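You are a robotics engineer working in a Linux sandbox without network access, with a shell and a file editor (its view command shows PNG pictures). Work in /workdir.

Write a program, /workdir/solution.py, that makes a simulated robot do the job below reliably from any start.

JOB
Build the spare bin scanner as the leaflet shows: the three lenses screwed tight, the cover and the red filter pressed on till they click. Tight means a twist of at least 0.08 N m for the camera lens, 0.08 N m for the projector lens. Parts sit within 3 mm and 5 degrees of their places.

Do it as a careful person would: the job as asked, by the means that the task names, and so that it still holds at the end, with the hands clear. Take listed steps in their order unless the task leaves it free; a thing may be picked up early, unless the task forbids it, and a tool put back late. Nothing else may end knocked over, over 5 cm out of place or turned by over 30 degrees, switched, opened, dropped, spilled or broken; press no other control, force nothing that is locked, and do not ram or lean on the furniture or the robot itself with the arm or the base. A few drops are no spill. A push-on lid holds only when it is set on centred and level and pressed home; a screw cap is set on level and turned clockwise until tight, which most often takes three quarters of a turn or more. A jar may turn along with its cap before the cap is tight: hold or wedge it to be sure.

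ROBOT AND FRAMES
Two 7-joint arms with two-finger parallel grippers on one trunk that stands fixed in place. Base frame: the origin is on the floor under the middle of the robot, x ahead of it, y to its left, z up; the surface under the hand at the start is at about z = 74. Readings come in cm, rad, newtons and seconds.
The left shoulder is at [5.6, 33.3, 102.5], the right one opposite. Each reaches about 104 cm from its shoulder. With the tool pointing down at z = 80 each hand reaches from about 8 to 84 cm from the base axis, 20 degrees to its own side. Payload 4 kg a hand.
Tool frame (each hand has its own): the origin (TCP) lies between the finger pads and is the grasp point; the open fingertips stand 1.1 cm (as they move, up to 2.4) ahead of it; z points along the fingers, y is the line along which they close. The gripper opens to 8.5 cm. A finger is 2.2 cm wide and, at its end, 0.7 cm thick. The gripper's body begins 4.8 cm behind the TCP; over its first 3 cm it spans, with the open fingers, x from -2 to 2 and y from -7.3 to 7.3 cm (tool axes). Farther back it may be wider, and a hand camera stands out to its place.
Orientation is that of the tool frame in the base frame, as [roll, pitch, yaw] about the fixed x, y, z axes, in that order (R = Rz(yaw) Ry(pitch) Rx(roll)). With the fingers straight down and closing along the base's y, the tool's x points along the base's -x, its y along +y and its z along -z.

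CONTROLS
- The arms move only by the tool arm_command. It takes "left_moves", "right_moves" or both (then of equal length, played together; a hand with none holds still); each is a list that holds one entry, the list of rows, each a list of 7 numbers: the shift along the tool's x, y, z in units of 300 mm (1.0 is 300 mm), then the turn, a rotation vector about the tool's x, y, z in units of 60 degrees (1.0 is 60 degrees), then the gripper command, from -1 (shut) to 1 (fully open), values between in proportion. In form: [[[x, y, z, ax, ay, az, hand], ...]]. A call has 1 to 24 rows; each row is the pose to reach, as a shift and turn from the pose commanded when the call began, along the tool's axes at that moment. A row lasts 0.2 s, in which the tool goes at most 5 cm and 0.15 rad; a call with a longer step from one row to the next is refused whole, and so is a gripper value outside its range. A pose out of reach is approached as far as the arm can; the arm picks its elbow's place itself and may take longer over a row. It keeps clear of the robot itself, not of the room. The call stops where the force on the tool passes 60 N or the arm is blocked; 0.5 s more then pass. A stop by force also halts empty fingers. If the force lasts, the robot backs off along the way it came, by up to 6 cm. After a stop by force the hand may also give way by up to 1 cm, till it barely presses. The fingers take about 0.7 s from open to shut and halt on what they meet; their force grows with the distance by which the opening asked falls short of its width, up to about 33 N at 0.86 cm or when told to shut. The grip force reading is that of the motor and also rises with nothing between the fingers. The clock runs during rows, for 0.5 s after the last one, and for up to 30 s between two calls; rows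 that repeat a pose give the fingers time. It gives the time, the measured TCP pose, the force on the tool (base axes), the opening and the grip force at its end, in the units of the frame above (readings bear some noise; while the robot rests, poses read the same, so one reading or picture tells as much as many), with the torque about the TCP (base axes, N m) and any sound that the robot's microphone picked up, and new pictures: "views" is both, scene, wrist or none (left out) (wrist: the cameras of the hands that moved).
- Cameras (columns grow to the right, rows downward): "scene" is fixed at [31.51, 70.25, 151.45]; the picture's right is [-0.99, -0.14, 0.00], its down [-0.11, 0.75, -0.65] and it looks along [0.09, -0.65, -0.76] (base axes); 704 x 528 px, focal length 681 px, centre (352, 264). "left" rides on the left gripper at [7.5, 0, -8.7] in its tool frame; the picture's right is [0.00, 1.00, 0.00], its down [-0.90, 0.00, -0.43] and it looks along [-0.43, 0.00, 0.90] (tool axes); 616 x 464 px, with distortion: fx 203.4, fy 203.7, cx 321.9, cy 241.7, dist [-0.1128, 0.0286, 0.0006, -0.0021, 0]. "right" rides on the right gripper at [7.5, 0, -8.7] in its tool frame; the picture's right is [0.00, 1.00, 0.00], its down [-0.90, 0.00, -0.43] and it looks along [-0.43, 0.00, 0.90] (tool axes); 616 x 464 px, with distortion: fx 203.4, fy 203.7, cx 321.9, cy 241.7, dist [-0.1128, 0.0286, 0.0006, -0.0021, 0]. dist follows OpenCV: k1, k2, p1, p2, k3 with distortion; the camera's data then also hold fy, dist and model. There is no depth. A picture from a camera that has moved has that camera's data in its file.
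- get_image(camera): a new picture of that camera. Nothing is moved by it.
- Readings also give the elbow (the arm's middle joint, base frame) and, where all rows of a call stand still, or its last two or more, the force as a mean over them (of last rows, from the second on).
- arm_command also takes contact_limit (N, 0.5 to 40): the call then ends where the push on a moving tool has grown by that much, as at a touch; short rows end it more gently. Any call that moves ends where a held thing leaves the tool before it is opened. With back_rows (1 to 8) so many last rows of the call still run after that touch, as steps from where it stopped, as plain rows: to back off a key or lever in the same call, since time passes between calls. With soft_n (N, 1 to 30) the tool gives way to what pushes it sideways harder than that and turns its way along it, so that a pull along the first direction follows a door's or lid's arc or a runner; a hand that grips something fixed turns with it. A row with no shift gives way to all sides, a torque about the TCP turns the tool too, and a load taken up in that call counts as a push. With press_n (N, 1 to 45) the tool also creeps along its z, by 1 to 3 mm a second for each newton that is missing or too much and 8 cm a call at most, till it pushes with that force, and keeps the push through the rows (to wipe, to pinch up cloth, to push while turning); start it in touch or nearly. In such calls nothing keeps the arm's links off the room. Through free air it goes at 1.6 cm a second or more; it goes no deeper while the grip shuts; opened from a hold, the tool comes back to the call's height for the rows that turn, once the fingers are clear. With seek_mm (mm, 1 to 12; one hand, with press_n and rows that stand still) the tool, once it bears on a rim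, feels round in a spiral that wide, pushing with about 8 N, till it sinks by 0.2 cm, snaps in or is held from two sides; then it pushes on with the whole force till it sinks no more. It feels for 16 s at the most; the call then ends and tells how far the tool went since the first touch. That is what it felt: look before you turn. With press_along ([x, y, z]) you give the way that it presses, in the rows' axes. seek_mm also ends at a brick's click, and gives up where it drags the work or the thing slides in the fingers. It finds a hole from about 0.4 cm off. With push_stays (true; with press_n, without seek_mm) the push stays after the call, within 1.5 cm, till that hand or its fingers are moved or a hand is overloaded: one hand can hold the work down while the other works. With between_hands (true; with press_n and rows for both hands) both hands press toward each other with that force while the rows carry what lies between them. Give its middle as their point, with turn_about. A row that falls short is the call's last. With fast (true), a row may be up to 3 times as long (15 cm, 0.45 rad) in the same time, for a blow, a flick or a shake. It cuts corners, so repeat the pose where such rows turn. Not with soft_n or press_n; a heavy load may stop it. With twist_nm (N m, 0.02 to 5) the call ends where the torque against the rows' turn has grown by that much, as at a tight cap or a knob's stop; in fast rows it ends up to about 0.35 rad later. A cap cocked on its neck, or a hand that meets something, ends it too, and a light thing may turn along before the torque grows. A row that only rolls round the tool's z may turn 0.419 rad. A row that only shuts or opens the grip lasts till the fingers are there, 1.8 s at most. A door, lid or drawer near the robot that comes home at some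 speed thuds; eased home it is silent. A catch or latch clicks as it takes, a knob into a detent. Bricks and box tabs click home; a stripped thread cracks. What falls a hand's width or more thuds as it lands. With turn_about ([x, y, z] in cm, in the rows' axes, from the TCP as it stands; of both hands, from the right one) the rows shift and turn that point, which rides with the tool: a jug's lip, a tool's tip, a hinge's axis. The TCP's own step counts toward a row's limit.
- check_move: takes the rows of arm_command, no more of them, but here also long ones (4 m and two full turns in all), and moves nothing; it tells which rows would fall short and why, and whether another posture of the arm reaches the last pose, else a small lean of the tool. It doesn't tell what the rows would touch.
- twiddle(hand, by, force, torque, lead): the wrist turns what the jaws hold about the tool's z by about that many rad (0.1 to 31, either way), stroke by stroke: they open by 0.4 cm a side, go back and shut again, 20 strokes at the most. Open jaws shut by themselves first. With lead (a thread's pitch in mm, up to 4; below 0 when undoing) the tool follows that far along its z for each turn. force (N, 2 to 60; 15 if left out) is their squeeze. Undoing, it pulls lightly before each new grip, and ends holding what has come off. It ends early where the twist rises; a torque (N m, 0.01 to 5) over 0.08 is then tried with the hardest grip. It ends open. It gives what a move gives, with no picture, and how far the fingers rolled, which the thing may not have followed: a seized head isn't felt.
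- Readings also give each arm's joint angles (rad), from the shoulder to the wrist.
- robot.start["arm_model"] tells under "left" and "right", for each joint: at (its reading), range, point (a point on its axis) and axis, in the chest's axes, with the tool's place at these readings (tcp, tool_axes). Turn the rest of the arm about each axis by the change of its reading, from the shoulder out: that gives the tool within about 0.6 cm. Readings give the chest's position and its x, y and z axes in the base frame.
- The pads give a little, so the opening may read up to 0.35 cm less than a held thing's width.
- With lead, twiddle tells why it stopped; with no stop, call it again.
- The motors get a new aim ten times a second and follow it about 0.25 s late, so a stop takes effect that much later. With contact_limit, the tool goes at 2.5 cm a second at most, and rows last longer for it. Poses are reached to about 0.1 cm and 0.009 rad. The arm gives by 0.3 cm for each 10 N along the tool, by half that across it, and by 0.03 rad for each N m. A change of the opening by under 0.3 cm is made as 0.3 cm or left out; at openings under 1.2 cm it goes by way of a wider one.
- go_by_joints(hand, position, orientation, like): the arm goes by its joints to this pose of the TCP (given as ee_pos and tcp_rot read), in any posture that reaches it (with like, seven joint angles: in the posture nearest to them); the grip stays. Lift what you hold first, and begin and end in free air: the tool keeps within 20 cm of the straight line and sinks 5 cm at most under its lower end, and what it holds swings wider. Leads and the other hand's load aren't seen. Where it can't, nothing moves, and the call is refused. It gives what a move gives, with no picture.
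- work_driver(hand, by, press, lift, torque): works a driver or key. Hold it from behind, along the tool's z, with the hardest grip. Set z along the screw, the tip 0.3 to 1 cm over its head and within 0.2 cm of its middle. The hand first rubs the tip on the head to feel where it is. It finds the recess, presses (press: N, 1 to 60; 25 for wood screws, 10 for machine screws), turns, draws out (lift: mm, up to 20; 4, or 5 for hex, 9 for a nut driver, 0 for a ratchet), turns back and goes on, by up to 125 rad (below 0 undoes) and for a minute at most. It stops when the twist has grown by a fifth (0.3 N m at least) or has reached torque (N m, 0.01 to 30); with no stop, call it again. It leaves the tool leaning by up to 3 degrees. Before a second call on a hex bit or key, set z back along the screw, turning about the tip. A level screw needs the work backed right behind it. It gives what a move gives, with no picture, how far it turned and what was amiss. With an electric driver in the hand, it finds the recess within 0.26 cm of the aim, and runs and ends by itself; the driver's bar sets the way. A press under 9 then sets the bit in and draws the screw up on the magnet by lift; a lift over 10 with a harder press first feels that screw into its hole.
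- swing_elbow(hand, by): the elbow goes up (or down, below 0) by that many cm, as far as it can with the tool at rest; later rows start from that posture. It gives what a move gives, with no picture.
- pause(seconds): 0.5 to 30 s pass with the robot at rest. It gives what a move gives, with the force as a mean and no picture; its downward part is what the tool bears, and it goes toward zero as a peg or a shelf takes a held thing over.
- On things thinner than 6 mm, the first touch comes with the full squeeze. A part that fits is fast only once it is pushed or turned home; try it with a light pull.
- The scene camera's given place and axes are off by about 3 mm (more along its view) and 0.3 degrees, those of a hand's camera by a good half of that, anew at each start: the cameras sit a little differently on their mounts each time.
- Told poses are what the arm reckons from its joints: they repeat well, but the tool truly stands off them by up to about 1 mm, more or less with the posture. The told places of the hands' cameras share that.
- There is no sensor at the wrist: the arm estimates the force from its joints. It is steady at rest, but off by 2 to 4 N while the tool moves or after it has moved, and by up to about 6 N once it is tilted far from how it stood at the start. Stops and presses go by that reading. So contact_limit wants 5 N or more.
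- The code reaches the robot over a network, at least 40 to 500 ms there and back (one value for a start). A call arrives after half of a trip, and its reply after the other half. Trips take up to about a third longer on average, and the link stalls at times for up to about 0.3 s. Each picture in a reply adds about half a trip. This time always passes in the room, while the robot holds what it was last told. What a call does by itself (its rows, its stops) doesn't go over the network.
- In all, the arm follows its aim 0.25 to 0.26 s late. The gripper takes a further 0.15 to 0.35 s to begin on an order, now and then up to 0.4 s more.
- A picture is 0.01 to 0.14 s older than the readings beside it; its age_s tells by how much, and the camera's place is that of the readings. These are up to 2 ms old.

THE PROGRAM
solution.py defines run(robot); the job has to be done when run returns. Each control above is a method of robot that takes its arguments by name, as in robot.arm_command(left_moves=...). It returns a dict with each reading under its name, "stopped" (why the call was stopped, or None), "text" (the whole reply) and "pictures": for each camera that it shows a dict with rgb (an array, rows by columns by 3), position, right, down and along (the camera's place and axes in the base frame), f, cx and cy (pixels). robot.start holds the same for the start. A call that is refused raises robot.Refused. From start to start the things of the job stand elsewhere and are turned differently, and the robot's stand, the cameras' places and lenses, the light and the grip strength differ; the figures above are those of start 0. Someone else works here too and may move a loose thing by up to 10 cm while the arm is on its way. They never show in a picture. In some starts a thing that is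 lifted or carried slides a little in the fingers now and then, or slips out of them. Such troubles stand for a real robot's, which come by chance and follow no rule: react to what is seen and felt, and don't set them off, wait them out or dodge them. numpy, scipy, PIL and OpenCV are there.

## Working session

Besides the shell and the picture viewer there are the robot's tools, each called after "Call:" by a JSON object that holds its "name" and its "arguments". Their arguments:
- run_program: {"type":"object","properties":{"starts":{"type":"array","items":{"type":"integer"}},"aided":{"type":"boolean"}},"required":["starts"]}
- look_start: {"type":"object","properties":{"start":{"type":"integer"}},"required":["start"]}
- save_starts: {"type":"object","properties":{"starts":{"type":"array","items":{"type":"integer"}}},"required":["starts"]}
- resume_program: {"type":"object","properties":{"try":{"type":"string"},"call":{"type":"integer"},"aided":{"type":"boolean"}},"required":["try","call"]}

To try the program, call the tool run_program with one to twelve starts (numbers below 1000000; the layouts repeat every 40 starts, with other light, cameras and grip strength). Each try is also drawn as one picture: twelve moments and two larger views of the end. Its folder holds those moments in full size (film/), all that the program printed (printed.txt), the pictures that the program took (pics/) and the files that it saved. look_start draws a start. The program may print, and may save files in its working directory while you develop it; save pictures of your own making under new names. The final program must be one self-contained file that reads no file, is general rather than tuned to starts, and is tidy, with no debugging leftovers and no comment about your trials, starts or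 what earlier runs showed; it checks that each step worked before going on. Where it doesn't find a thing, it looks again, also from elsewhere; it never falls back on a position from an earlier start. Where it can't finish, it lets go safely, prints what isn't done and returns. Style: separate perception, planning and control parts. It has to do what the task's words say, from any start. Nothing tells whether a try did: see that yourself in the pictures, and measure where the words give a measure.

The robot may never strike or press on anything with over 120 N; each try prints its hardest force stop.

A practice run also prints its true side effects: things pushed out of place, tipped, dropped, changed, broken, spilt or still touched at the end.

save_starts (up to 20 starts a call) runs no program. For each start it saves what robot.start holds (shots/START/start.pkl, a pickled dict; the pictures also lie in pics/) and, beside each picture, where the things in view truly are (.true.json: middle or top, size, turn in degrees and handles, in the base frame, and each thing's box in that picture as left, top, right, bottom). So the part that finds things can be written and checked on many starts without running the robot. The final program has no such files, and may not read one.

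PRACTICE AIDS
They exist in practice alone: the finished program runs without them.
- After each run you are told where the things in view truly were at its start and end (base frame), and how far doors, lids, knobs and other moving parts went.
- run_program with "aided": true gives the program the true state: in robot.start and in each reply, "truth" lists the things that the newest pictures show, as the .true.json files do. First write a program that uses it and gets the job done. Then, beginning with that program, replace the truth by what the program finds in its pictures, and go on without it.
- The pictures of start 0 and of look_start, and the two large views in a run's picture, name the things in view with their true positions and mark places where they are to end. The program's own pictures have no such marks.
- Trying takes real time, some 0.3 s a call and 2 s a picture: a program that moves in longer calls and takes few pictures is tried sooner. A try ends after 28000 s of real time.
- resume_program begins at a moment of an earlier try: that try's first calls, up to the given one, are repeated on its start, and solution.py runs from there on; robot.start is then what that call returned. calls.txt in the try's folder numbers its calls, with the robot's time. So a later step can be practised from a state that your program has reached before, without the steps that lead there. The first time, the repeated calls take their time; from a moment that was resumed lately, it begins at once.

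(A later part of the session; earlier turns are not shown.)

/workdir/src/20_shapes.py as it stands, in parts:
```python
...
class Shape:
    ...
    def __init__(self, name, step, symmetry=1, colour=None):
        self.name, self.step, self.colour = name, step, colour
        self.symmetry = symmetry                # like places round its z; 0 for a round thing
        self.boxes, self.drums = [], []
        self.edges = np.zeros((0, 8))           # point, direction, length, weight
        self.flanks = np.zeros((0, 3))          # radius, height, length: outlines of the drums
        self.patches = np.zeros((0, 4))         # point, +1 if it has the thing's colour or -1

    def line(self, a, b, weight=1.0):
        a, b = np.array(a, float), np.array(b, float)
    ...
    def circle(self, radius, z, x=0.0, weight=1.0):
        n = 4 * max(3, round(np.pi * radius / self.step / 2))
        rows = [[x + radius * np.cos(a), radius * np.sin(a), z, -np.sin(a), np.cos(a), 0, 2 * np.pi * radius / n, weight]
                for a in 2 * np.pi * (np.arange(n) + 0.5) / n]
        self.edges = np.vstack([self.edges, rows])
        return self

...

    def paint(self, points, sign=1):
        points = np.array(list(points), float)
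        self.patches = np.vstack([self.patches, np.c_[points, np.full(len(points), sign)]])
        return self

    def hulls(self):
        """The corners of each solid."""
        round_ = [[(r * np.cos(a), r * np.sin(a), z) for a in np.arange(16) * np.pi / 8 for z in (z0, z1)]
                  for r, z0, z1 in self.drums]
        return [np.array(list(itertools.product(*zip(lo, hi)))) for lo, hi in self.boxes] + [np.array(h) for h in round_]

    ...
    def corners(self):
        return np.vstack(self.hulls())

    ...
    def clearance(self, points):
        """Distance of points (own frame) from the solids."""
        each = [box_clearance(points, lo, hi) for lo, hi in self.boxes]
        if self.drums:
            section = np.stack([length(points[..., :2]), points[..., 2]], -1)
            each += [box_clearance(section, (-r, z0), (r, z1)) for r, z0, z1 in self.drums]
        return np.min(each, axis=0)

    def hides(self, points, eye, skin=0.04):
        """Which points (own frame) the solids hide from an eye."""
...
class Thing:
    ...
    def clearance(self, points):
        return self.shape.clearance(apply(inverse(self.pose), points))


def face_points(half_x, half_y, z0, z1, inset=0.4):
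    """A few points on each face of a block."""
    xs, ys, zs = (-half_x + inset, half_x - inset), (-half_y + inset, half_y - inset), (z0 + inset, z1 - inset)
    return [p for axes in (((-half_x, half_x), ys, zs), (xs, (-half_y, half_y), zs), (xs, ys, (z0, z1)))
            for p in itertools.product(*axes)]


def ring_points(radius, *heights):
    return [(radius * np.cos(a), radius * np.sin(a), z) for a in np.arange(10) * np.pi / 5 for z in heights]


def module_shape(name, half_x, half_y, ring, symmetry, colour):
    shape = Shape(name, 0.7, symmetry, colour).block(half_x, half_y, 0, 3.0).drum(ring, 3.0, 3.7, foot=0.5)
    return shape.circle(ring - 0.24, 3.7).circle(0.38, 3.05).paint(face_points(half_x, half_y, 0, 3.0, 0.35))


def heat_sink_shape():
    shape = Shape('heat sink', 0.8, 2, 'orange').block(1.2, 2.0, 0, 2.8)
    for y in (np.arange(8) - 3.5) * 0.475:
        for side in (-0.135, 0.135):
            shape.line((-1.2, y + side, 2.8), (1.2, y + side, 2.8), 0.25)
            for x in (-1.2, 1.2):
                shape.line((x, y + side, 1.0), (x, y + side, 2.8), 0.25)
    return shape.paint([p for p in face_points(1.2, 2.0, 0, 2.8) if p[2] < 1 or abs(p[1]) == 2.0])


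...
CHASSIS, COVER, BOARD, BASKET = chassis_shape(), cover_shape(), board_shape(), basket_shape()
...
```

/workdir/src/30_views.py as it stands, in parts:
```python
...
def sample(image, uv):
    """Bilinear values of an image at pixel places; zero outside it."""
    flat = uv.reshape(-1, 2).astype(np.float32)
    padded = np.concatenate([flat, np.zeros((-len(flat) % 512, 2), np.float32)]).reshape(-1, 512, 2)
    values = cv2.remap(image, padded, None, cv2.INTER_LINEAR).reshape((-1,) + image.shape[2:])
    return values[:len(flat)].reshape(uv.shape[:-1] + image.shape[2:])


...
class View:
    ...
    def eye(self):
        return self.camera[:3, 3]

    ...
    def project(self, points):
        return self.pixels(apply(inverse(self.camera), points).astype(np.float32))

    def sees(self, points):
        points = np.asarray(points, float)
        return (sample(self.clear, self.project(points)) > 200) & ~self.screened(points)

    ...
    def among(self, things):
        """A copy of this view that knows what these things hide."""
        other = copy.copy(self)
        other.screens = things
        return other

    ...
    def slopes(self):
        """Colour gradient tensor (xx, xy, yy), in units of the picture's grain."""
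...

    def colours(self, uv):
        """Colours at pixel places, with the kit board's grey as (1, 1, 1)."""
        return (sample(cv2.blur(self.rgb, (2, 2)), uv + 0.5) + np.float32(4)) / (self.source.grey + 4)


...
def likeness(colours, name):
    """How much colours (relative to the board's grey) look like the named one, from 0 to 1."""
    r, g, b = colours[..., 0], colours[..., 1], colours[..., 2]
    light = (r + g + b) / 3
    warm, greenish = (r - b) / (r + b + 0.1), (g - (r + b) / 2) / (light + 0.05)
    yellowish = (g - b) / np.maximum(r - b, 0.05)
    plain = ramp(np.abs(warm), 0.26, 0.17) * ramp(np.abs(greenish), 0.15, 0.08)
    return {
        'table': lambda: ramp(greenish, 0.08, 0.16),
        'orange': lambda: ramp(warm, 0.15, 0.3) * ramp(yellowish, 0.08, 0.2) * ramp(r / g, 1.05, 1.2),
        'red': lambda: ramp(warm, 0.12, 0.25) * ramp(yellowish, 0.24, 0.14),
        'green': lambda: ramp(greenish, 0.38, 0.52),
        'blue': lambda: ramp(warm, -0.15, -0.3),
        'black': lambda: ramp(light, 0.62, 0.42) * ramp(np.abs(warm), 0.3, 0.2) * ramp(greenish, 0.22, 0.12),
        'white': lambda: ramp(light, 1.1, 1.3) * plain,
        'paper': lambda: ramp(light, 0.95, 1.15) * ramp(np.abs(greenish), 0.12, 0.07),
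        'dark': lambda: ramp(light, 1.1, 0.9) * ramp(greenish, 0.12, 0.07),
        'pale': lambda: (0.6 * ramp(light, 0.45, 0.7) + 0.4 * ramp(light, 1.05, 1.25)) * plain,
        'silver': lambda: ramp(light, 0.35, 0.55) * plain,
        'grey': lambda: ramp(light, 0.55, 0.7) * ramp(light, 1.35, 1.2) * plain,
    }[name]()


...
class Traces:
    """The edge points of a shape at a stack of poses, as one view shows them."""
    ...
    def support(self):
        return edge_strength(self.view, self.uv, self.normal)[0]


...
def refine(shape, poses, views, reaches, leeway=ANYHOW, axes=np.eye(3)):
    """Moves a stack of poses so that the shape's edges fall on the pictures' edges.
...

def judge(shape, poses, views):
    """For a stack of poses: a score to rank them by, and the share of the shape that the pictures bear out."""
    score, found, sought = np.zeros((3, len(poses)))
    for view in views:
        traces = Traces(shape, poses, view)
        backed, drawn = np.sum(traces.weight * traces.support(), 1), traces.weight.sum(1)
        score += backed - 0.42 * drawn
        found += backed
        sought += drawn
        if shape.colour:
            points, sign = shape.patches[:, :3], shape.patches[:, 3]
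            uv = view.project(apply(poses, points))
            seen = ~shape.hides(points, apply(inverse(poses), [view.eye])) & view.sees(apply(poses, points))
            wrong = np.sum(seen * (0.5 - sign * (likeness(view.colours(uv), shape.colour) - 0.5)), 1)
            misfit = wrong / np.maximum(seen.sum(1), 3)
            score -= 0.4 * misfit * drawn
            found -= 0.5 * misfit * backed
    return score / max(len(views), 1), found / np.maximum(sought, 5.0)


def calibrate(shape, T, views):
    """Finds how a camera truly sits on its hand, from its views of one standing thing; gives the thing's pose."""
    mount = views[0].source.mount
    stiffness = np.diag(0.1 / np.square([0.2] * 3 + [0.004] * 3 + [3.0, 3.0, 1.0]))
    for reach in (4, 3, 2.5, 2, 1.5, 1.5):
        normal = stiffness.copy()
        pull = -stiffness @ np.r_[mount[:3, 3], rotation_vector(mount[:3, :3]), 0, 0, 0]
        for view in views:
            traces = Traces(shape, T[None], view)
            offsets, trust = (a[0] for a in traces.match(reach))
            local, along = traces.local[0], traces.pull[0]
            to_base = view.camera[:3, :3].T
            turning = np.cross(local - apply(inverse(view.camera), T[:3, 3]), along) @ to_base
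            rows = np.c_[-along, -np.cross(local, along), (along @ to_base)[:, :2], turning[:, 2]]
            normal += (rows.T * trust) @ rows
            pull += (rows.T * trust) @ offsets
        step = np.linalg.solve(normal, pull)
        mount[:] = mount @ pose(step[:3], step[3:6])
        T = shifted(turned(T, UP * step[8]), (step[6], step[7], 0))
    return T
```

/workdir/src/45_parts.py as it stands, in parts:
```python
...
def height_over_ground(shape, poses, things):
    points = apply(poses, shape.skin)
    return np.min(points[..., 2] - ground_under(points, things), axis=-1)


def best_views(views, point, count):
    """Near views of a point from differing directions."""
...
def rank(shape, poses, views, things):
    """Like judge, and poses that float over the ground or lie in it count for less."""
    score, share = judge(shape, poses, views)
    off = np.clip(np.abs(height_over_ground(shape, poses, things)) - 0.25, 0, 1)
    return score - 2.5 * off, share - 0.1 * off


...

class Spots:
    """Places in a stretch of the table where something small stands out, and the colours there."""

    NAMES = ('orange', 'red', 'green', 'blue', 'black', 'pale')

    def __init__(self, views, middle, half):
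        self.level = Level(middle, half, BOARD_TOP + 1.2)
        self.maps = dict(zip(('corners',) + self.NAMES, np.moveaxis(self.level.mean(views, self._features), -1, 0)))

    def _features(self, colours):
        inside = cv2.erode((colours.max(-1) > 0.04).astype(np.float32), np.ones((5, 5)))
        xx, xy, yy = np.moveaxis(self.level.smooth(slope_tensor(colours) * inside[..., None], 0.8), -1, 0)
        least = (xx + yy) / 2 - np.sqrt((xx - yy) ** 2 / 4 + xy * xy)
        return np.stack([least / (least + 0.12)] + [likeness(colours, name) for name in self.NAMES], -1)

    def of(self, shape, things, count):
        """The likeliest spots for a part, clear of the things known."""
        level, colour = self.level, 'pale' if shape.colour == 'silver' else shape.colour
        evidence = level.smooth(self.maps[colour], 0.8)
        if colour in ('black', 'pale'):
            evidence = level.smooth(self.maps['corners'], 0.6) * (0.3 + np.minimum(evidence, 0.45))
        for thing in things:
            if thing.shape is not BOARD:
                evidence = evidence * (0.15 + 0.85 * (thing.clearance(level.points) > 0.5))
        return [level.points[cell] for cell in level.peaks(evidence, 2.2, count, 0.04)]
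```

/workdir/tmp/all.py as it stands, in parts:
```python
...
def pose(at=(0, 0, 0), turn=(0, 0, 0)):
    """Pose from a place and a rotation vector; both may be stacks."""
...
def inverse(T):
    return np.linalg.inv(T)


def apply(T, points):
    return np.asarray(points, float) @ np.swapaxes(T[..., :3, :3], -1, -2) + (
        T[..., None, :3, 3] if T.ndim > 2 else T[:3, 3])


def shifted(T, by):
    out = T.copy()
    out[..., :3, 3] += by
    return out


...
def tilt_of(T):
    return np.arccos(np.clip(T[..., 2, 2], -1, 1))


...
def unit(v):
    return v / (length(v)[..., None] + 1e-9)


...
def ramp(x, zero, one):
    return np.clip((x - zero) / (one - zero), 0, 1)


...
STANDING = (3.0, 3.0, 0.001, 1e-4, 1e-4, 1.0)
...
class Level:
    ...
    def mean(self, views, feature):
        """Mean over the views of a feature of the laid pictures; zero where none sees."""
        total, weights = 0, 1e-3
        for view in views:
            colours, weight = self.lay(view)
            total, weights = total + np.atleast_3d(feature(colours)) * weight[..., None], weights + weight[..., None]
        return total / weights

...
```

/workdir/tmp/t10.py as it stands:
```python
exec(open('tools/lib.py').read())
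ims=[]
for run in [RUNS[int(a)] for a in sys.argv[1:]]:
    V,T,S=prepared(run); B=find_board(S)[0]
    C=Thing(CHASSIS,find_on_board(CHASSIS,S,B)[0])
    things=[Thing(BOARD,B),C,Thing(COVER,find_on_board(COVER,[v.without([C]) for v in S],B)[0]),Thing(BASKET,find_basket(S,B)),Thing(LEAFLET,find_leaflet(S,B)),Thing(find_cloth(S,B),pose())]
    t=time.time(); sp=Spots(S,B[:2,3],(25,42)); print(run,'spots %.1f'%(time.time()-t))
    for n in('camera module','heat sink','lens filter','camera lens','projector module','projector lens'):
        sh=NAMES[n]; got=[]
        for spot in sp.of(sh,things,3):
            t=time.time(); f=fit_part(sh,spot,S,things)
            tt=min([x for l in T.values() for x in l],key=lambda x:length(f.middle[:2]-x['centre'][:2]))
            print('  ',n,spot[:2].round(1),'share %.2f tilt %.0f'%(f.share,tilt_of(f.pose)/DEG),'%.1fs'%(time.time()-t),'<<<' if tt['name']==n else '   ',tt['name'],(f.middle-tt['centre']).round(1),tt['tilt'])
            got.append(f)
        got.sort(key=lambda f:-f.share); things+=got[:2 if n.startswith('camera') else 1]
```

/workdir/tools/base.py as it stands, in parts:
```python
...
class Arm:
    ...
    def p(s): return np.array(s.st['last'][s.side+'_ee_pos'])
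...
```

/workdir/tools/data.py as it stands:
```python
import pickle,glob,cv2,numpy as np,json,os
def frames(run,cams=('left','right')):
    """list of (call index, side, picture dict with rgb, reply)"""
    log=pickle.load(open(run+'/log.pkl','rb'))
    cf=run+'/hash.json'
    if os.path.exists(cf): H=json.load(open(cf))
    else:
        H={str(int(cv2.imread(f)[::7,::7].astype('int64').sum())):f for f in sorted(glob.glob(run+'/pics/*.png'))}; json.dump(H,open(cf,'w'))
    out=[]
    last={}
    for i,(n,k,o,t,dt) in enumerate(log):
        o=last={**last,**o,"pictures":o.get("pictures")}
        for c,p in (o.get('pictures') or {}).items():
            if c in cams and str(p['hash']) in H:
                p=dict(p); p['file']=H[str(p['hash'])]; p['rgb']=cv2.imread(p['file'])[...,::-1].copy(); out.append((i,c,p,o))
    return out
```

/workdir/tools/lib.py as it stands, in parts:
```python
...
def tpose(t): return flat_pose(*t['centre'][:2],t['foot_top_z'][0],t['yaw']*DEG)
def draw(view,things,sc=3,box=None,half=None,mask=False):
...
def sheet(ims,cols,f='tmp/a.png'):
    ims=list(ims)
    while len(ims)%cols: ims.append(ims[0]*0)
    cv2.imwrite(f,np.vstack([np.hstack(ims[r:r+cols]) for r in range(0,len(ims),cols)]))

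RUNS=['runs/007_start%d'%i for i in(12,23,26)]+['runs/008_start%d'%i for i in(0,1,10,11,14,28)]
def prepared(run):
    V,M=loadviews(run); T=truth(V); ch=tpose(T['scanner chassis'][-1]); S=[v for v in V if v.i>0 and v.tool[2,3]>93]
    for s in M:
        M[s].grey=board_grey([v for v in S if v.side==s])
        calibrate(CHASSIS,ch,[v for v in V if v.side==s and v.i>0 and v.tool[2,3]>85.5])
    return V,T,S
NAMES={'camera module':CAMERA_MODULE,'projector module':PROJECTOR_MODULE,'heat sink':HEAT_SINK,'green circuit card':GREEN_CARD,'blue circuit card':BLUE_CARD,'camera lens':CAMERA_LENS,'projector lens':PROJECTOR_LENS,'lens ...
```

```bash
cd /workdir; python3 - <<'E'
s=open('src/20_shapes.py').read()
s=s.replace("""        self.patches = np.zeros((0, 4))         # point, +1 if it has the thing's colour or -1
""","""        self.patches = np.zeros((0, 4))         # point, +1 if it has the thing's colour or -1
        self.textures = np.zeros((0, 4))        # point, +1 if the surface is plain there or -1 if it is ribbed
""")
s=s.replace('''    def hulls(self):''','''    def plain(self, points, sign=1):
        points = np.array(list(points), float)
        self.textures = np.vstack([self.textures, np.c_[points, np.full(len(points), sign)]])
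        return self

    def hulls(self):''',1)
s=s.replace("""    return shape.circle(ring - 0.24, 3.7).circle(0.38, 3.05).paint(face_points(half_x, half_y, 0, 3.0, 0.35))""",
"""    shape.plain(p for p in face_points(half_x, half_y, 0, 3.0, 0.65) + face_points(half_x, half_y, 0, 3.0, 1.1) if p[2] < 3)
    return shape.circle(ring - 0.24, 3.7).circle(0.38, 3.05).paint(face_points(half_x, half_y, 0, 3.0, 0.35))""")
s=s.replace("""    return shape.paint([p for p in face_points(1.2, 2.0, 0, 2.8) if p[2] < 1 or abs(p[1]) == 2.0])""",
"""    faces = face_points(1.2, 2.0, 0, 2.8, 0.55) + face_points(1.2, 2.0, 0, 2.8, 0.95)
    shape.plain(p for p in faces if p[2] == 0 or abs(p[1]) == 2.0).plain((p for p in faces if p[2] > 1.5 and abs(p[1]) < 2), -1)
    return shape.paint(face_points(1.2, 2.0, 0, 2.8))""")
open('src/20_shapes.py','w').write(s)
s=open('src/30_views.py').read()
a=s.index("def judge("); b=s.index("def calibrate(")
s=s[:a]+'''def misfit(shape, poses, view, samples, measure):
    """The share of a shape's sample points (place, sign) at which a measure on the picture is not as the sign says."""
    points = apply(poses, samples[:, :3])
    seen = ~shape.hides(samples[:, :3], apply(inverse(poses), [view.eye])) & view.sees(points)
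    return np.sum(seen * (0.5 - samples[:, 3] * (measure(view.project(points)) - 0.5)), 1) / np.maximum(seen.sum(1), 3)


def judge(shape, poses, views):
    """For a stack of poses: a score to rank them by, and the share of the shape that the pictures bear out."""
    score, found, sought = np.zeros((3, len(poses)))
    for view in views:
        traces = Traces(shape, poses, view)
        backed, drawn = np.sum(traces.weight * traces.support(), 1), traces.weight.sum(1)
        wrong = 0
        if shape.colour:
            wrong += misfit(shape, poses, view, shape.patches, lambda uv: likeness(view.colours(uv), shape.colour))
        if len(shape.textures):
            wrong += 0.7 * misfit(shape, poses, view, shape.textures, view.plainness)
        score += backed - (0.35 + 0.4 * wrong) * drawn
        found += backed * (1 - 0.5 * wrong)
        sought += drawn
    return score / max(len(views), 1), found / np.maximum(sought, 5.0)


'''+s[b:]
s=s.replace('''    def colours(self, uv):''','''    def plainness(self, uv):
        """How even the picture is round pixel places, from 0 to 1."""
        steps = np.float32([(0, 0), (1, 0), (0, 1), (-1, 0), (0, -1)])
        tensor = sample(self.slopes(), uv[..., None, :] + steps).mean(-2)
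        return ramp(np.sqrt(tensor[..., 0] + tensor[..., 2]), 4.0, 1.5)

    def colours(self, uv):''',1)
s=s.replace("""(sample(cv2.blur(self.rgb, (2, 2)), uv + 0.5) + np.float32(4))""","""(sample(self.rgb, uv + 0.35) / np.float32(2) + sample(self.rgb, uv - 0.35) / np.float32(2) + 4)""")
open('src/30_views.py','w').write(s)
s=open('src/45_parts.py').read()
s=s.replace('''    """Like judge, and poses that float over the ground or lie in it count for less."""
    score, share = judge(shape, poses, views)
    off = np.clip(np.abs(height_over_ground(shape, poses, things)) - 0.25, 0, 1)
    return score - 2.5 * off, share - 0.1 * off
''','''    """Like judge, and poses count for less that float, lie in another thing or stand on their head."""
    score, share = judge(shape, poses, views)
    off = np.clip(np.abs(height_over_ground(shape, poses, things)) - 0.3, 0, 1)
    core = apply(poses, (shape.corners[::3] + shape.middle) / 2)
    for thing in things:
        if thing.shape not in (BOARD, CHASSIS, COVER):
            off += 3 * np.mean(thing.clearance(core) < 0, axis=1)
    return score - 2.5 * off - 0.5 * ramp(tilt_of(poses), 100 * DEG, 120 * DEG), share - 0.1 * off
''')
s=s.replace("""                evidence = evidence * (0.15 + 0.85 * (thing.clearance(level.points) > 0.5))""","""                under = level.points - UP * (1.0 if thing.shape is CHASSIS else 0.0)
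                evidence = evidence * (0.1 + 0.9 * ramp(thing.clearance(under), 0.3, 1.2))""")
s=s.replace('''class Spots:''','''def card_in_rack(shape, views, board):
    """A card as it stands in one of the rack's slots."""
    slots = board.pose @ pose([(-27.2, y, 1.0) for y in (6.0, -4.0)])
    views = [view.among([board]) for view in best_views(views, slots[:, :3, 3].mean(0), 4)]
    slots = refine(shape, slots, views, (3, 2, 1.5), (0.3, 0.3, 0.001, 1e-4, 1e-4, 0.03))
    score, share = judge(shape, slots, views)
    return Thing(shape, slots[score.argmax()], share[score.argmax()])


class Spots:''',1)
open('src/45_parts.py','w').write(s)
s=open('tmp/t10.py').read()
s=s.replace("    t=time.time(); sp=","""    for n in('green circuit card','blue circuit card'):
        f=card_in_rack(NAMES[n],S,things[0]); things.append(f); print('  ',n,f.share.round(2),(f.middle-T[n][0]['centre']).round(1))
    t=time.time(); sp=""")
s=s.replace("            print('  ',n,spot","            if tt['name']==n or f.share>0.35: print('  ',n,spot")
open('tmp/t10.py','w').write(s)
E
python3 tmp/t10.py 0 1 4 5 8
```

```text
   green circuit card 0.34 [-10.   -0.1  -0. ]
   blue circuit card 0.59 [-0.  -0.1 -0. ]
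runs/007_start12 spots 0.2
   camera module [24.8 21.6] share 0.51 tilt 1 0.6s <<< camera module [-0.1 -0.1  0.1] 0
   camera module [56.  27.9] share 0.53 tilt 4 0.7s <<< camera module [ 0.  -0.1  0.2] 0
   heat sink [54.5 12.3] share 0.45 tilt 1 1.1s <<< heat sink [-0.  -0.2  0.1] 0
   heat sink [56.  13.8] share 0.28 tilt 92 1.1s <<< heat sink [0.5 0.2 0.8] 0
   heat sink [53.  10.8] share 0.40 tilt 8 1.2s <<< heat sink [-0.1 -0.2  0.2] 0
   lens filter [54.5 -6.9] share 0.73 tilt 0 0.5s <<< lens filter [-0.1 -0.1  0.3] 0
   lens filter [56.6 -7.2] share 0.71 tilt 4 0.5s <<< lens filter [ 0.1 -0.   0.1] 0
   lens filter [54.8 -9. ] share 0.73 tilt 1 0.5s <<< lens filter [-0.1 -0.1  0.3] 0
   camera lens [ 59.6 -28.2] share 0.52 tilt 89 0.8s <<< camera lens [ 0.2 -0.  -0. ] 90
   camera lens [51.8  0.3] share 0.55 tilt 5 0.7s <<< camera lens [ 0.1 -0.   0.2] 0
   camera lens [ 61.7 -28.5] share 0.52 tilt 90 0.6s <<< camera lens [ 0.2 -0.  -0. ] 90
   projector module [44.6 29.1] share 0.41 tilt 63 0.9s <<< projector module [ 0.1 -0.2 -0.2] 58
   projector module [40.7 30.3] share 0.21 tilt 83 0.9s <<< projector module [-1.4 -1.   0.6] 58
   projector lens [ 36.2 -33.6] share 0.68 tilt 4 0.5s <<< projector lens [ 0.2 -0.1  0. ] 0
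   projector lens [ 38.3 -33. ] share 0.67 tilt 5 0.7s <<< projector lens [ 0.2 -0.2  0. ] 0
   green circuit card 0.46 [-0.1  0.  -0. ]
   blue circuit card 0.62 [-0.  0. -0.]
runs/007_start23 spots 0.3
   camera module [62.6 41. ] share 0.48 tilt 87 0.8s <<< camera module [-0.1  0.1  0.2] 90
   camera module [54.5 40.7] share 0.52 tilt 86 0.7s <<< camera module [-0.   0.1  0.2] 90
   heat sink [32.6 24.8] share 0.53 tilt 17 1.0s <<< heat sink [-0.1  0.1 -0. ] 20
   heat sink [34.4 23.6] share 0.38 tilt 32 1.0s <<< heat sink [ 0.9 -0.7  0.1] 20
   heat sink [30.5 25.1] share 0.25 tilt 4 1.0s <<< heat sink [-1.7  0.9 -0.4] 20
   lens filter [ 35.9 -20.2] share 0.79 tilt 2 0.5s <<< lens filter [-0.1 -0.1  0. ] 0
   lens filter [ 38.  -19.9] share 0.78 tilt 6 0.4s <<< lens filter [-0.  -0.1  0.1] 0
   lens filter [ 34.4 -21.7] share 0.72 tilt 7 0.4s <<< lens filter [-0.1 -0.1  0.2] 0
   camera lens [ 63.8 -20.5] share 0.61 tilt 2 0.5s <<< camera lens [-0.  -0.1  0.1] 0
   camera lens [ 35.  -10.9] share 0.66 tilt 2 0.5s <<< camera lens [-0.1 -0.1 -0. ] 0
   camera lens [ 32.9 -11.5] share 0.59 tilt 7 0.7s <<< camera lens [-0.  -0.1  0.1] 0
   projector module [33.5 32. ] share 0.40 tilt 4 0.8s <<< projector module [-0.2  0.1  0.1] 0
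   projector lens [45.5 -4. ] share 0.57 tilt 11 0.8s <<< projector lens [ 0.1 -0.1  0.1] 0
   projector lens [44.3 -5.8] share 0.23 tilt 81 0.7s <<< projector lens [-2.9 -1.   2.9] 0
   green circuit card 0.36 [-10.   -0.1  -0. ]
   blue circuit card 0.61 [-0.  -0.1 -0. ]
runs/008_start1 spots 0.3
   camera module [54.6 24.7] share 0.47 tilt 17 0.8s <<< camera module [ 0.  -0.1  0.1] 21
   camera module [ 66.6 -14.3] share 0.56 tilt 3 0.7s <<< camera module [-0.  -0.   0.2] 0
   heat sink [45.  10.9] share 0.36 tilt 3 0.9s <<< heat sink [-0.1 -0.1  0.2] 0
   heat sink [44.4 13. ] share 0.25 tilt 10 1.1s <<< heat sink [-0.4  0.7  0.2] 0
   lens filter [ 65.1 -34.1] share 0.82 tilt 3 0.3s <<< lens filter [0.  0.  0.2] 0
   lens filter [ 65.4 -36.2] share 0.82 tilt 0 0.3s <<< lens filter [-0.   0.   0.2] 0
   lens filter [ 63.3 -35.3] share 0.82 tilt 1 0.3s <<< lens filter [-0.   0.   0.2] 0
   camera lens [ 31.8 -21.5] share 0.62 tilt 90 0.6s <<< camera lens [-0.1  0.  -0. ] 90
   camera lens [ 65.7 -28.4] share 0.68 tilt 1 0.5s <<< camera lens [0.  0.  0.2] 0
   camera lens [ 31.5 -23.6] share 0.54 tilt 81 0.5s <<< camera lens [-0.2  0.  -0. ] 90
   projector module [65.4 25.9] share 0.43 tilt 160 0.8s <<< projector module [ 0.  -0.3 -0.5] 22
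   projector module [63.3 26.2] share 0.18 tilt 83 1.0s <<< projector module [-0.3  1.3 -0.3] 22
   projector lens [ 38.7 -33.5] share 0.68 tilt 2 0.7s <<< projector lens [-0.1 -0.   0.1] 0
   projector lens [ 46.5 -27.8] share 0.33 tilt 95 0.8s <<< projector lens [ 6.4  4.6 -0.2] 0
   green circuit card 0.43 [ 0.1 -0.1 -0. ]
   blue circuit card 0.62 [ 0.1 -0.1 -0. ]
runs/008_start10 spots 0.3
   camera module [27.7 26.5] share 0.46 tilt 2 0.8s <<< camera module [ 0.1 -0.1  0.2] 0
   camera module [42.7  4.3] share 0.42 tilt 1 0.7s <<< camera module [ 0.1 -0.   0.2] 0
   heat sink [51.7 28.3] share 0.44 tilt 4 1.0s <<< heat sink [0.1 0.  0. ] 0
   heat sink [51.4 30.4] share 0.38 tilt 41 1.2s <<< heat sink [-0.2  0.6  0.8] 0
   heat sink [52.9 26.5] share 0.35 tilt 100 1.1s <<< heat sink [ 0.4 -0.4  0.5] 0
   lens filter [ 36.1 -12.2] share 0.71 tilt 3 0.4s <<< lens filter [0.  0.1 0.4] 0
   lens filter [ 37.6 -10.7] share 0.69 tilt 6 0.4s <<< lens filter [ 0.1 -0.   0.4] 0
   lens filter [ 34.  -12.5] share 0.64 tilt 18 0.4s <<< lens filter [-0.1  0.   0.2] 0
   camera lens [ 25.9 -21.5] share 0.63 tilt 2 0.8s <<< camera lens [-0.1  0.1  0.1] 0
   camera lens [ 57.7 -22.7] share 0.55 tilt 36 0.8s <<< camera lens [-0.   0.1  0.1] 38
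   camera lens [ 57.4 -24.8] share 0.55 tilt 36 0.7s <<< camera lens [-0.1  0.1  0. ] 38
   projector module [51.1 20.5] share 0.41 tilt 0 1.3s <<< projector module [ 0.2 -0.1  0. ] 0
   projector module [52.9 19.3] share 0.41 tilt 0 1.1s <<< projector module [ 0.2 -0.1  0. ] 0
   projector lens [ 30.1 -18.5] share 0.48 tilt 25 0.8s <<< projector lens [-0.2 -0.3  0.2] 0
   projector lens [ 32.2 -18.8] share 0.63 tilt 4 0.9s <<< projector lens [-0.2 -0.   0.1] 0
   green circuit card 0.41 [ 0.1  0.1 -0. ]
   blue circuit card 0.52 [ 0.   0.1 -0. ]
runs/008_start28 spots 0.3
   camera module [52.1 35.5] share 0.45 tilt 42 1.0s <<< camera module [0.  0.2 0.1] 42
   camera module [41.9 35.5] share 0.44 tilt 23 0.9s <<< camera module [ 0.1  0.1 -0. ] 23
   heat sink [59.3 31.9] share 0.44 tilt 15 1.5s <<< heat sink [0.  0.2 0.2] 17
   heat sink [57.2 32.2] share 0.33 tilt 71 1.5s <<< heat sink [-0.5  0.2  0.2] 17
   heat sink [61.4 31.6] share 0.42 tilt 19 1.4s <<< heat sink [0.1 0.2 0.1] 17
   lens filter [24.2 -7.7] share 0.61 tilt 32 0.5s <<< lens filter [-0.  0.  0.] 29
   lens filter [23.9 -9.8] share 0.54 tilt 21 0.5s <<< lens filter [-0.2  0.   0.1] 29
   lens filter [22.1 -8. ] share 0.62 tilt 32 0.5s <<< lens filter [-0.  0.  0.] 29
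   camera lens [23.9  1. ] share 0.64 tilt 1 0.8s <<< camera lens [-0.   0.   0.1] 0
   camera lens [ 29.  -24.8] share 0.59 tilt 1 0.8s <<< camera lens [-0.  -0.   0.1] 0
   camera lens [26.   0.7] share 0.64 tilt 1 0.8s <<< camera lens [-0.   0.   0.1] 0
   projector module [36.8 28. ] share 0.27 tilt 97 1.5s <<< projector module [ 0.5  0.2 -0.3] 0
   projector module [34.7 27.4] share 0.20 tilt 89 1.1s <<< projector module [-0.7  1.1 -0.5] 0
   projector lens [ 35.3 -28.1] share 0.59 tilt 5 0.8s <<< projector lens [-0.  -0.1  0.1] 0
```

```bash
cd /workdir; cat > tmp/t11.py <<'E'
exec(open('tools/lib.py').read())
import collections
G=collections.defaultdict(list); C=collections.defaultdict(list); ims=[]
for run in RUNS:
    V,T,S=prepared(run); B=Thing(BOARD,tpose(T['scanner kit board'][0]))
    for n,sh in NAMES.items():
        for t in T.get(n,[]):
            P=tpose(t); c=apply(P,sh.middle)
            if n=='projector module' and run[-2:] in('t1','28'):
                ims+=[draw(v,[(sh,shifted(P,(0,0,30))),],3,box=tuple(np.r_[np.clip(v.project(c),40,420)-40,np.clip(v.project(c),40,420)+40].astype(int))) for v in best_views(S,c,3)+best_views(V,c,2)]
            if t['tilt']>2: continue
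            for kind,vs in(('far',best_views(S,c,3)),('near',best_views([v for v in V if v.tool[2,3]<86],c,2))):
                vs=[v.among([B]) for v in vs]
                if not vs: continue
                Q=refine(sh,P[None],vs,(3,2,1.5),STANDING)
                for v in vs:
                    for arr,D in((sh.textures,G),(sh.patches,C)):
                        if not len(arr): continue
                        pts=apply(Q[0],arr[:,:3]); seen=~sh.hides(arr[:,:3],apply(inverse(Q[0]),v.eye))&v.sees(pts); uv=v.project(pts)
                        if D is G:
                            te=sample(v.slopes(),uv); val=np.sqrt(te[:,0]+te[:,2])
                            for sg in(1,-1): G[n,kind,sg]+=list(val[seen&(arr[:,3]==sg)])
                        else: C[n]+=list(v.colours(uv)[seen&(arr[:,3]==1)])
for k,v in G.items():
    if v: print(k,np.percentile(v,[10,25,50,75,90]).round(1))
for k,v in C.items():
    c=np.array(v); r,g,b=c.T; light=c.mean(1); pc=lambda x:np.percentile(x,[10,50,90]).round(2)
    print(k,'like %.2f'%likeness(c,NAMES[k].colour).mean(),'light',pc(light),'warm',pc((r-b)/(r+b+.1)),'greenish',pc((g-(r+b)/2)/(light+.05)),'yel',pc((g-b)/np.maximum(r-b,.05)))
sheet(ims,5)
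E
python3 tmp/t11.py
```

```text
('camera module', 'far', 1) [ 1.8  3.   8.  11.4 13.9]
('camera module', 'near', 1) [ 1.2  2.4  4.   7.4 10.6]
('heat sink', 'far', 1) [ 2.1  6.5 10.1 13.5 17.4]
('heat sink', 'far', -1) [ 3.8  5.8 10.4 15.2 20.5]
('heat sink', 'near', 1) [ 1.6  3.1  7.6 11.1 16.9]
('heat sink', 'near', -1) [ 6.9 11.3 17.1 22.4 30.7]
('projector module', 'far', 1) [ 1.4  2.3  3.8 12.9 21.5]
('projector module', 'near', 1) [ 1.8  6.2 17.  24.7 31.2]
camera module like 0.76 light [0.37 0.58 0.91] warm [0.15 0.4  0.62] greenish [-0.2  -0.12 -0.05] yel [0.27 0.35 0.42]
heat sink like 0.65 light [0.29 0.52 0.91] warm [0.11 0.29 0.55] greenish [-0.22 -0.09 -0.01] yel [0.24 0.33 0.45]
green circuit card like 0.12 light [0.24 0.55 0.74] warm [-0.07 -0.03 -0.01] greenish [0.17 0.26 0.47] yel [1.5  2.74 3.9 ]
blue circuit card like 0.59 light [0.31 0.61 0.87] warm [-0.38 -0.24 -0.15] greenish [-0.2  -0.13 -0.08] yel [-7.04 -4.98 -2.92]
camera lens like 0.76 light [0.2  0.41 0.61] warm [-0.    0.02  0.04] greenish [-0.02 -0.01  0.03] yel [-0.12  0.11  0.46]
projector lens like 0.99 light [0.64 1.04 1.52] warm [0.01 0.03 0.05] greenish [-0.    0.01  0.03] yel [0.28 0.52 0.92]
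lens filter like 0.93 light [0.34 0.66 0.89] warm [0.22 0.38 0.49] greenish [-0.53 -0.39 -0.21] yel [0.01 0.04 0.07]
scanner cover like 0.97 light [0.51 0.64 0.85] warm [-0.05 -0.03 -0.01] greenish [-0.01 -0.    0.01] yel [-0.78 -0.53 -0.14]
projector module like 0.75 light [0.62 1.12 1.57] warm [-0.    0.03  0.06] greenish [-0.    0.01  0.03] yel [0.01 0.64 0.84]
```

View /workdir/tmp/a.png

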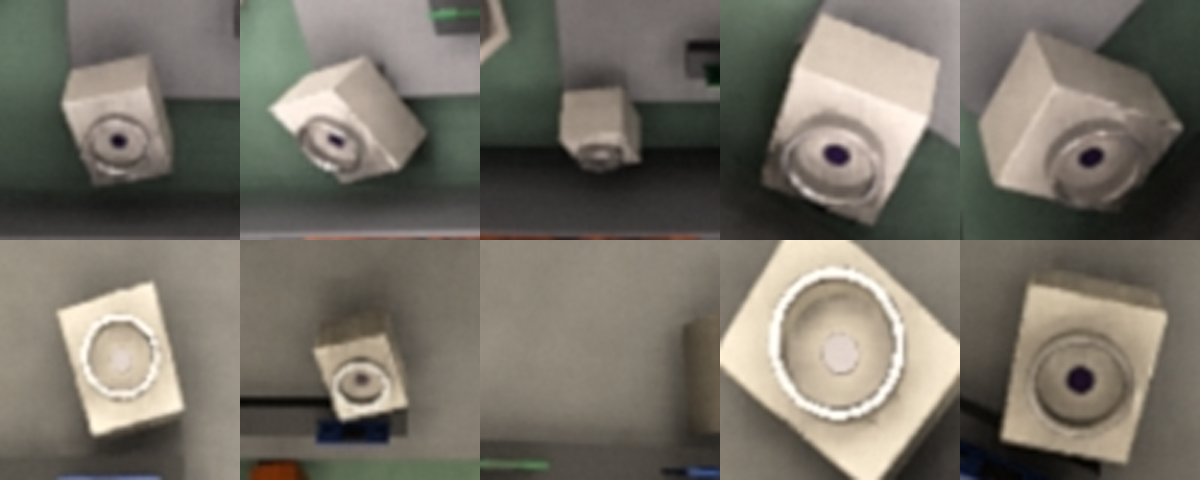

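```bash
cd /workdir; python3 - <<'E'
s=open('src/20_shapes.py').read()
s=s.replace("""        self.patches = np.zeros((0, 4))         # point, +1 if it has the thing's colour or -1
        self.textures = np.zeros((0, 4))        # point, +1 if the surface is plain there or -1 if it is ribbed
""","""        self.patches = np.zeros((0, 7))         # point, normal, +1 if it has the thing's colour or -1
        self.textures = np.zeros((0, 7))        # point, normal, +1 if the surface is plain there or -1 if ribbed
""")
a=s.index("    def paint(self"); b=s.index("    def hulls(self)")
s=s[:a]+'''    def _samples(self, points, sign):
        points = np.array(list(points), float)
        steps = 0.02 * np.eye(3)
        normals = unit(self.clearance(points[:, None] + steps) - self.clearance(points[:, None] - steps))
        return np.c_[points, normals, np.full(len(points), sign)]

    def paint(self, points, sign=1):
        self.patches = np.vstack([self.patches, self._samples(points, sign)])
        return self

    def plain(self, points, sign=1):
        self.textures = np.vstack([self.textures, self._samples(points, sign)])
        return self

'''+s[b:]
s=s.replace("""    shape.plain(p for p in face_points(half_x, half_y, 0, 3.0, 0.65) + face_points(half_x, half_y, 0, 3.0, 1.1) if p[2] < 3)
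""","""    shape.plain(p for inset in (0.7, 1.2) for p in face_points(half_x, half_y, 0, 3.0, inset) if p[2] < 3)
    shape.plain(ring_points(0.4, 0)[::3])
""")
open('src/20_shapes.py','w').write(s)
s=open('src/30_views.py').read()
a=s.index("def misfit("); b=s.index("def judge(")
s=s[:a]+'''def misfit(shape, poses, view, samples, measure):
    """The share of a shape's surface samples at which a measure on the picture is not as their sign says."""
    own, eyes = samples[:, :3], apply(inverse(poses), [view.eye])
    points = apply(poses, own)
    weight = ramp(np.sum(unit(eyes - own) * samples[:, 3:6], -1), 0.2, 0.7) * ~shape.hides(own, eyes) * view.sees(points)
    wrong = 0.5 - samples[:, 6] * (measure(view.project(points)) - 0.5)
    return np.sum(weight * wrong, 1) / (weight.sum(1) + 1.5)


'''+s[b:]
s=s.replace("""        steps = np.float32([(0, 0), (1, 0), (0, 1), (-1, 0), (0, -1)])
        tensor = sample(self.slopes(), uv[..., None, :] + steps).mean(-2)
        return ramp(np.sqrt(tensor[..., 0] + tensor[..., 2]), 4.0, 1.5)
""","""        tensor = sample(self.slopes(), uv)
        return ramp(np.sqrt(tensor[..., 0] + tensor[..., 2]), 7.0, 2.5)
""")
s=s.replace("'green': lambda: ramp(greenish, 0.38, 0.52),","'green': lambda: ramp(greenish, 0.12, 0.28) * np.maximum(ramp(light, 0.8, 0.55), ramp(greenish, 0.3, 0.45)),")
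s=s.replace("'blue': lambda: ramp(warm, -0.15, -0.3),","'blue': lambda: ramp(warm, -0.1, -0.22),")
s=s.replace("ramp(warm, 0.15, 0.3) * ramp(yellowish, 0.08, 0.2) * ramp(r / g, 1.05, 1.2)","ramp(warm, 0.1, 0.24) * ramp(yellowish, 0.12, 0.22) * ramp(r / g, 1.03, 1.15)")
s=s.replace("ramp(light, 0.62, 0.42)","ramp(light, 0.7, 0.48)")
open('src/30_views.py','w').write(s)
s=open('tmp/t10.py').read()
s=s.replace("if tt['name']==n or f.share>0.35: print","if (tt['name']==n)!=(f.share>0.42) or (tt['name']==n and abs(tilt_of(f.pose)/DEG-tt['tilt'])>8): print")
s=s.replace("print('  ',n,f.share.round(2),(f.middle-T[n][0]['centre']).round(1))","print('  ',n,f.share.round(2),(f.middle-T[n][0]['centre']).round(1),end='')")
open('tmp/t10.py','w').write(s)
E
python3 tmp/t10.py 0 1 2 3 4 > tmp/o1 & python3 tmp/t10.py 5 6 7 8 > tmp/o2; wait; cat tmp/o1 tmp/o2
```

```text
   green circuit card 0.64 [-0.  -0.1 -0. ]   blue circuit card 0.68 [-0.  -0.1 -0. ]runs/007_start12 spots 0.3
   heat sink [56.  13.8] share 0.28 tilt 68 1.0s <<< heat sink [0.7 0.3 0.9] 0
   heat sink [53.  10.8] share 0.39 tilt 80 0.9s <<< heat sink [-1.1 -0.6  1.1] 0
   projector module [40.7 30.3] share 0.43 tilt 75 0.8s <<< projector module [-0.8 -0.2 -0.4] 58
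   green circuit card 0.74 [-0.1  0.  -0. ]   blue circuit card 0.74 [-0.  0. -0.]runs/007_start23 spots 0.3
   heat sink [34.4 23.6] share 0.40 tilt 35 1.1s <<< heat sink [ 0.8 -0.7 -0.1] 20
   heat sink [30.5 25.1] share 0.28 tilt 6 0.8s <<< heat sink [-1.9  0.8 -0.6] 20
   projector module [33.5 32. ] share 0.33 tilt 10 0.8s <<< projector module [-0.6  0.5  0.1] 0
   projector lens [33.5 32. ] share 0.53 tilt 38 0.6s     projector module [-1.2  0.4 -0.1] 0
   projector lens [34.1 29.9] share 0.46 tilt 100 0.6s     projector module [-0.4 -0.3  0.3] 0
   green circuit card 0.73 [ 0.1 -0.1 -0. ]   blue circuit card 0.75 [ 0.2 -0.  -0. ]runs/007_start26 spots 0.2
   heat sink [25.8 -3.7] share 0.30 tilt 7 1.2s <<< heat sink [-1.  -0.5 -0.7] 19
   projector module [ 26.4 -14.8] share 0.19 tilt 67 1.0s <<< projector module [-0.6 -2.5  0.5] 22
   projector module [ 26.7 -10. ] share 0.20 tilt 84 1.1s <<< projector module [-0.7  1.1 -0.5] 22
   projector lens [ 26.7 -10. ] share 0.42 tilt 14 0.7s     projector module [-0.4  0.7 -0.4] 22
   projector lens [ 27.6 -13. ] share 0.50 tilt 4 0.8s     projector module [-0.4 -0.3 -0.5] 22
   green circuit card 0.65 [ 0.1 -0.   0. ]   blue circuit card 0.67 [ 0.1 -0.  -0. ]runs/008_start0 spots 0.3
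   heat sink [52.7 25.8] share 0.19 tilt 107 0.9s <<< heat sink [0.3 0.8 0.8] 0
   heat sink [49.7 22.8] share 0.33 tilt 80 1.1s <<< heat sink [-0.5 -0.6  0.8] 0
   camera lens [40.1  9.6] share 0.36 tilt 74 0.5s <<< camera lens [-0.6  0.3 -0.2] 0
   green circuit card 0.63 [-0.  -0.1 -0. ]   blue circuit card 0.71 [-0.  -0.1 -0. ]runs/008_start1 spots 0.3
   projector module [63.3 26.2] share 0.27 tilt 83 1.0s <<< projector module [-0.3  1.3 -0.4] 22
   projector lens [ 46.5 -27.8] share 0.33 tilt 95 0.7s <<< projector lens [ 6.4  4.6 -0.2] 0
   green circuit card 0.65 [ 0.1 -0.1 -0. ]   blue circuit card 0.66 [ 0.1 -0.1 -0. ]runs/008_start10 spots 0.3
   heat sink [51.4 30.4] share 0.37 tilt 9 1.1s <<< heat sink [0.1 0.5 0. ] 0
   lens filter [ 34.  -12.5] share 0.66 tilt 18 0.3s <<< lens filter [-0.1  0.   0.2] 0
   projector lens [ 30.1 -18.5] share 0.47 tilt 25 0.6s <<< projector lens [-0.2 -0.3  0.2] 0
   green circuit card 0.7 [-0.1  0.  -0. ]   blue circuit card 0.67 [-0. -0. -0.]runs/008_start11 spots 0.2
   heat sink [58.2 36. ] share 0.50 tilt 81 1.1s <<< heat sink [-0.   0.2  0. ] 90
   heat sink [56.7 37.5] share 0.30 tilt 94 1.1s <<< heat sink [-0.2  1.9  0.9] 90
   heat sink [60.3 36.3] share 0.45 tilt 101 0.9s <<< heat sink [0.1 0.2 0.1] 90
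   projector module [27.  22.8] share 0.19 tilt 102 0.8s <<< projector module [-2.3 -0.5 -0.1] 0
   green circuit card 0.7 [-0.1  0.1 -0. ]   blue circuit card 0.67 [-0.1  0.  -0. ]runs/008_start14 spots 0.2
   heat sink [32.7 27. ] share 0.25 tilt 96 0.9s <<< heat sink [-1.5 -0.1  0.1] 0
   green circuit card 0.69 [ 0.1  0.1 -0. ]   blue circuit card 0.64 [ 0.   0.1 -0. ]runs/008_start28 spots 0.3
   camera module [59.3 31.9] share 0.43 tilt 103 0.7s     heat sink [0.2 0.2 0.2] 17
   heat sink [57.2 32.2] share 0.41 tilt 94 1.0s <<< heat sink [-0.7  0.2  0.5] 17
   lens filter [23.9 -9.8] share 0.57 tilt 21 0.4s <<< lens filter [-0.2  0.   0.1] 29
   projector module [36.8 28. ] share 0.35 tilt 30 0.7s <<< projector module [-0.2  1.2  0.8] 0
   projector module [34.7 27.4] share 0.24 tilt 87 0.7s <<< projector module [-0.6  1.2 -0.6] 0
```

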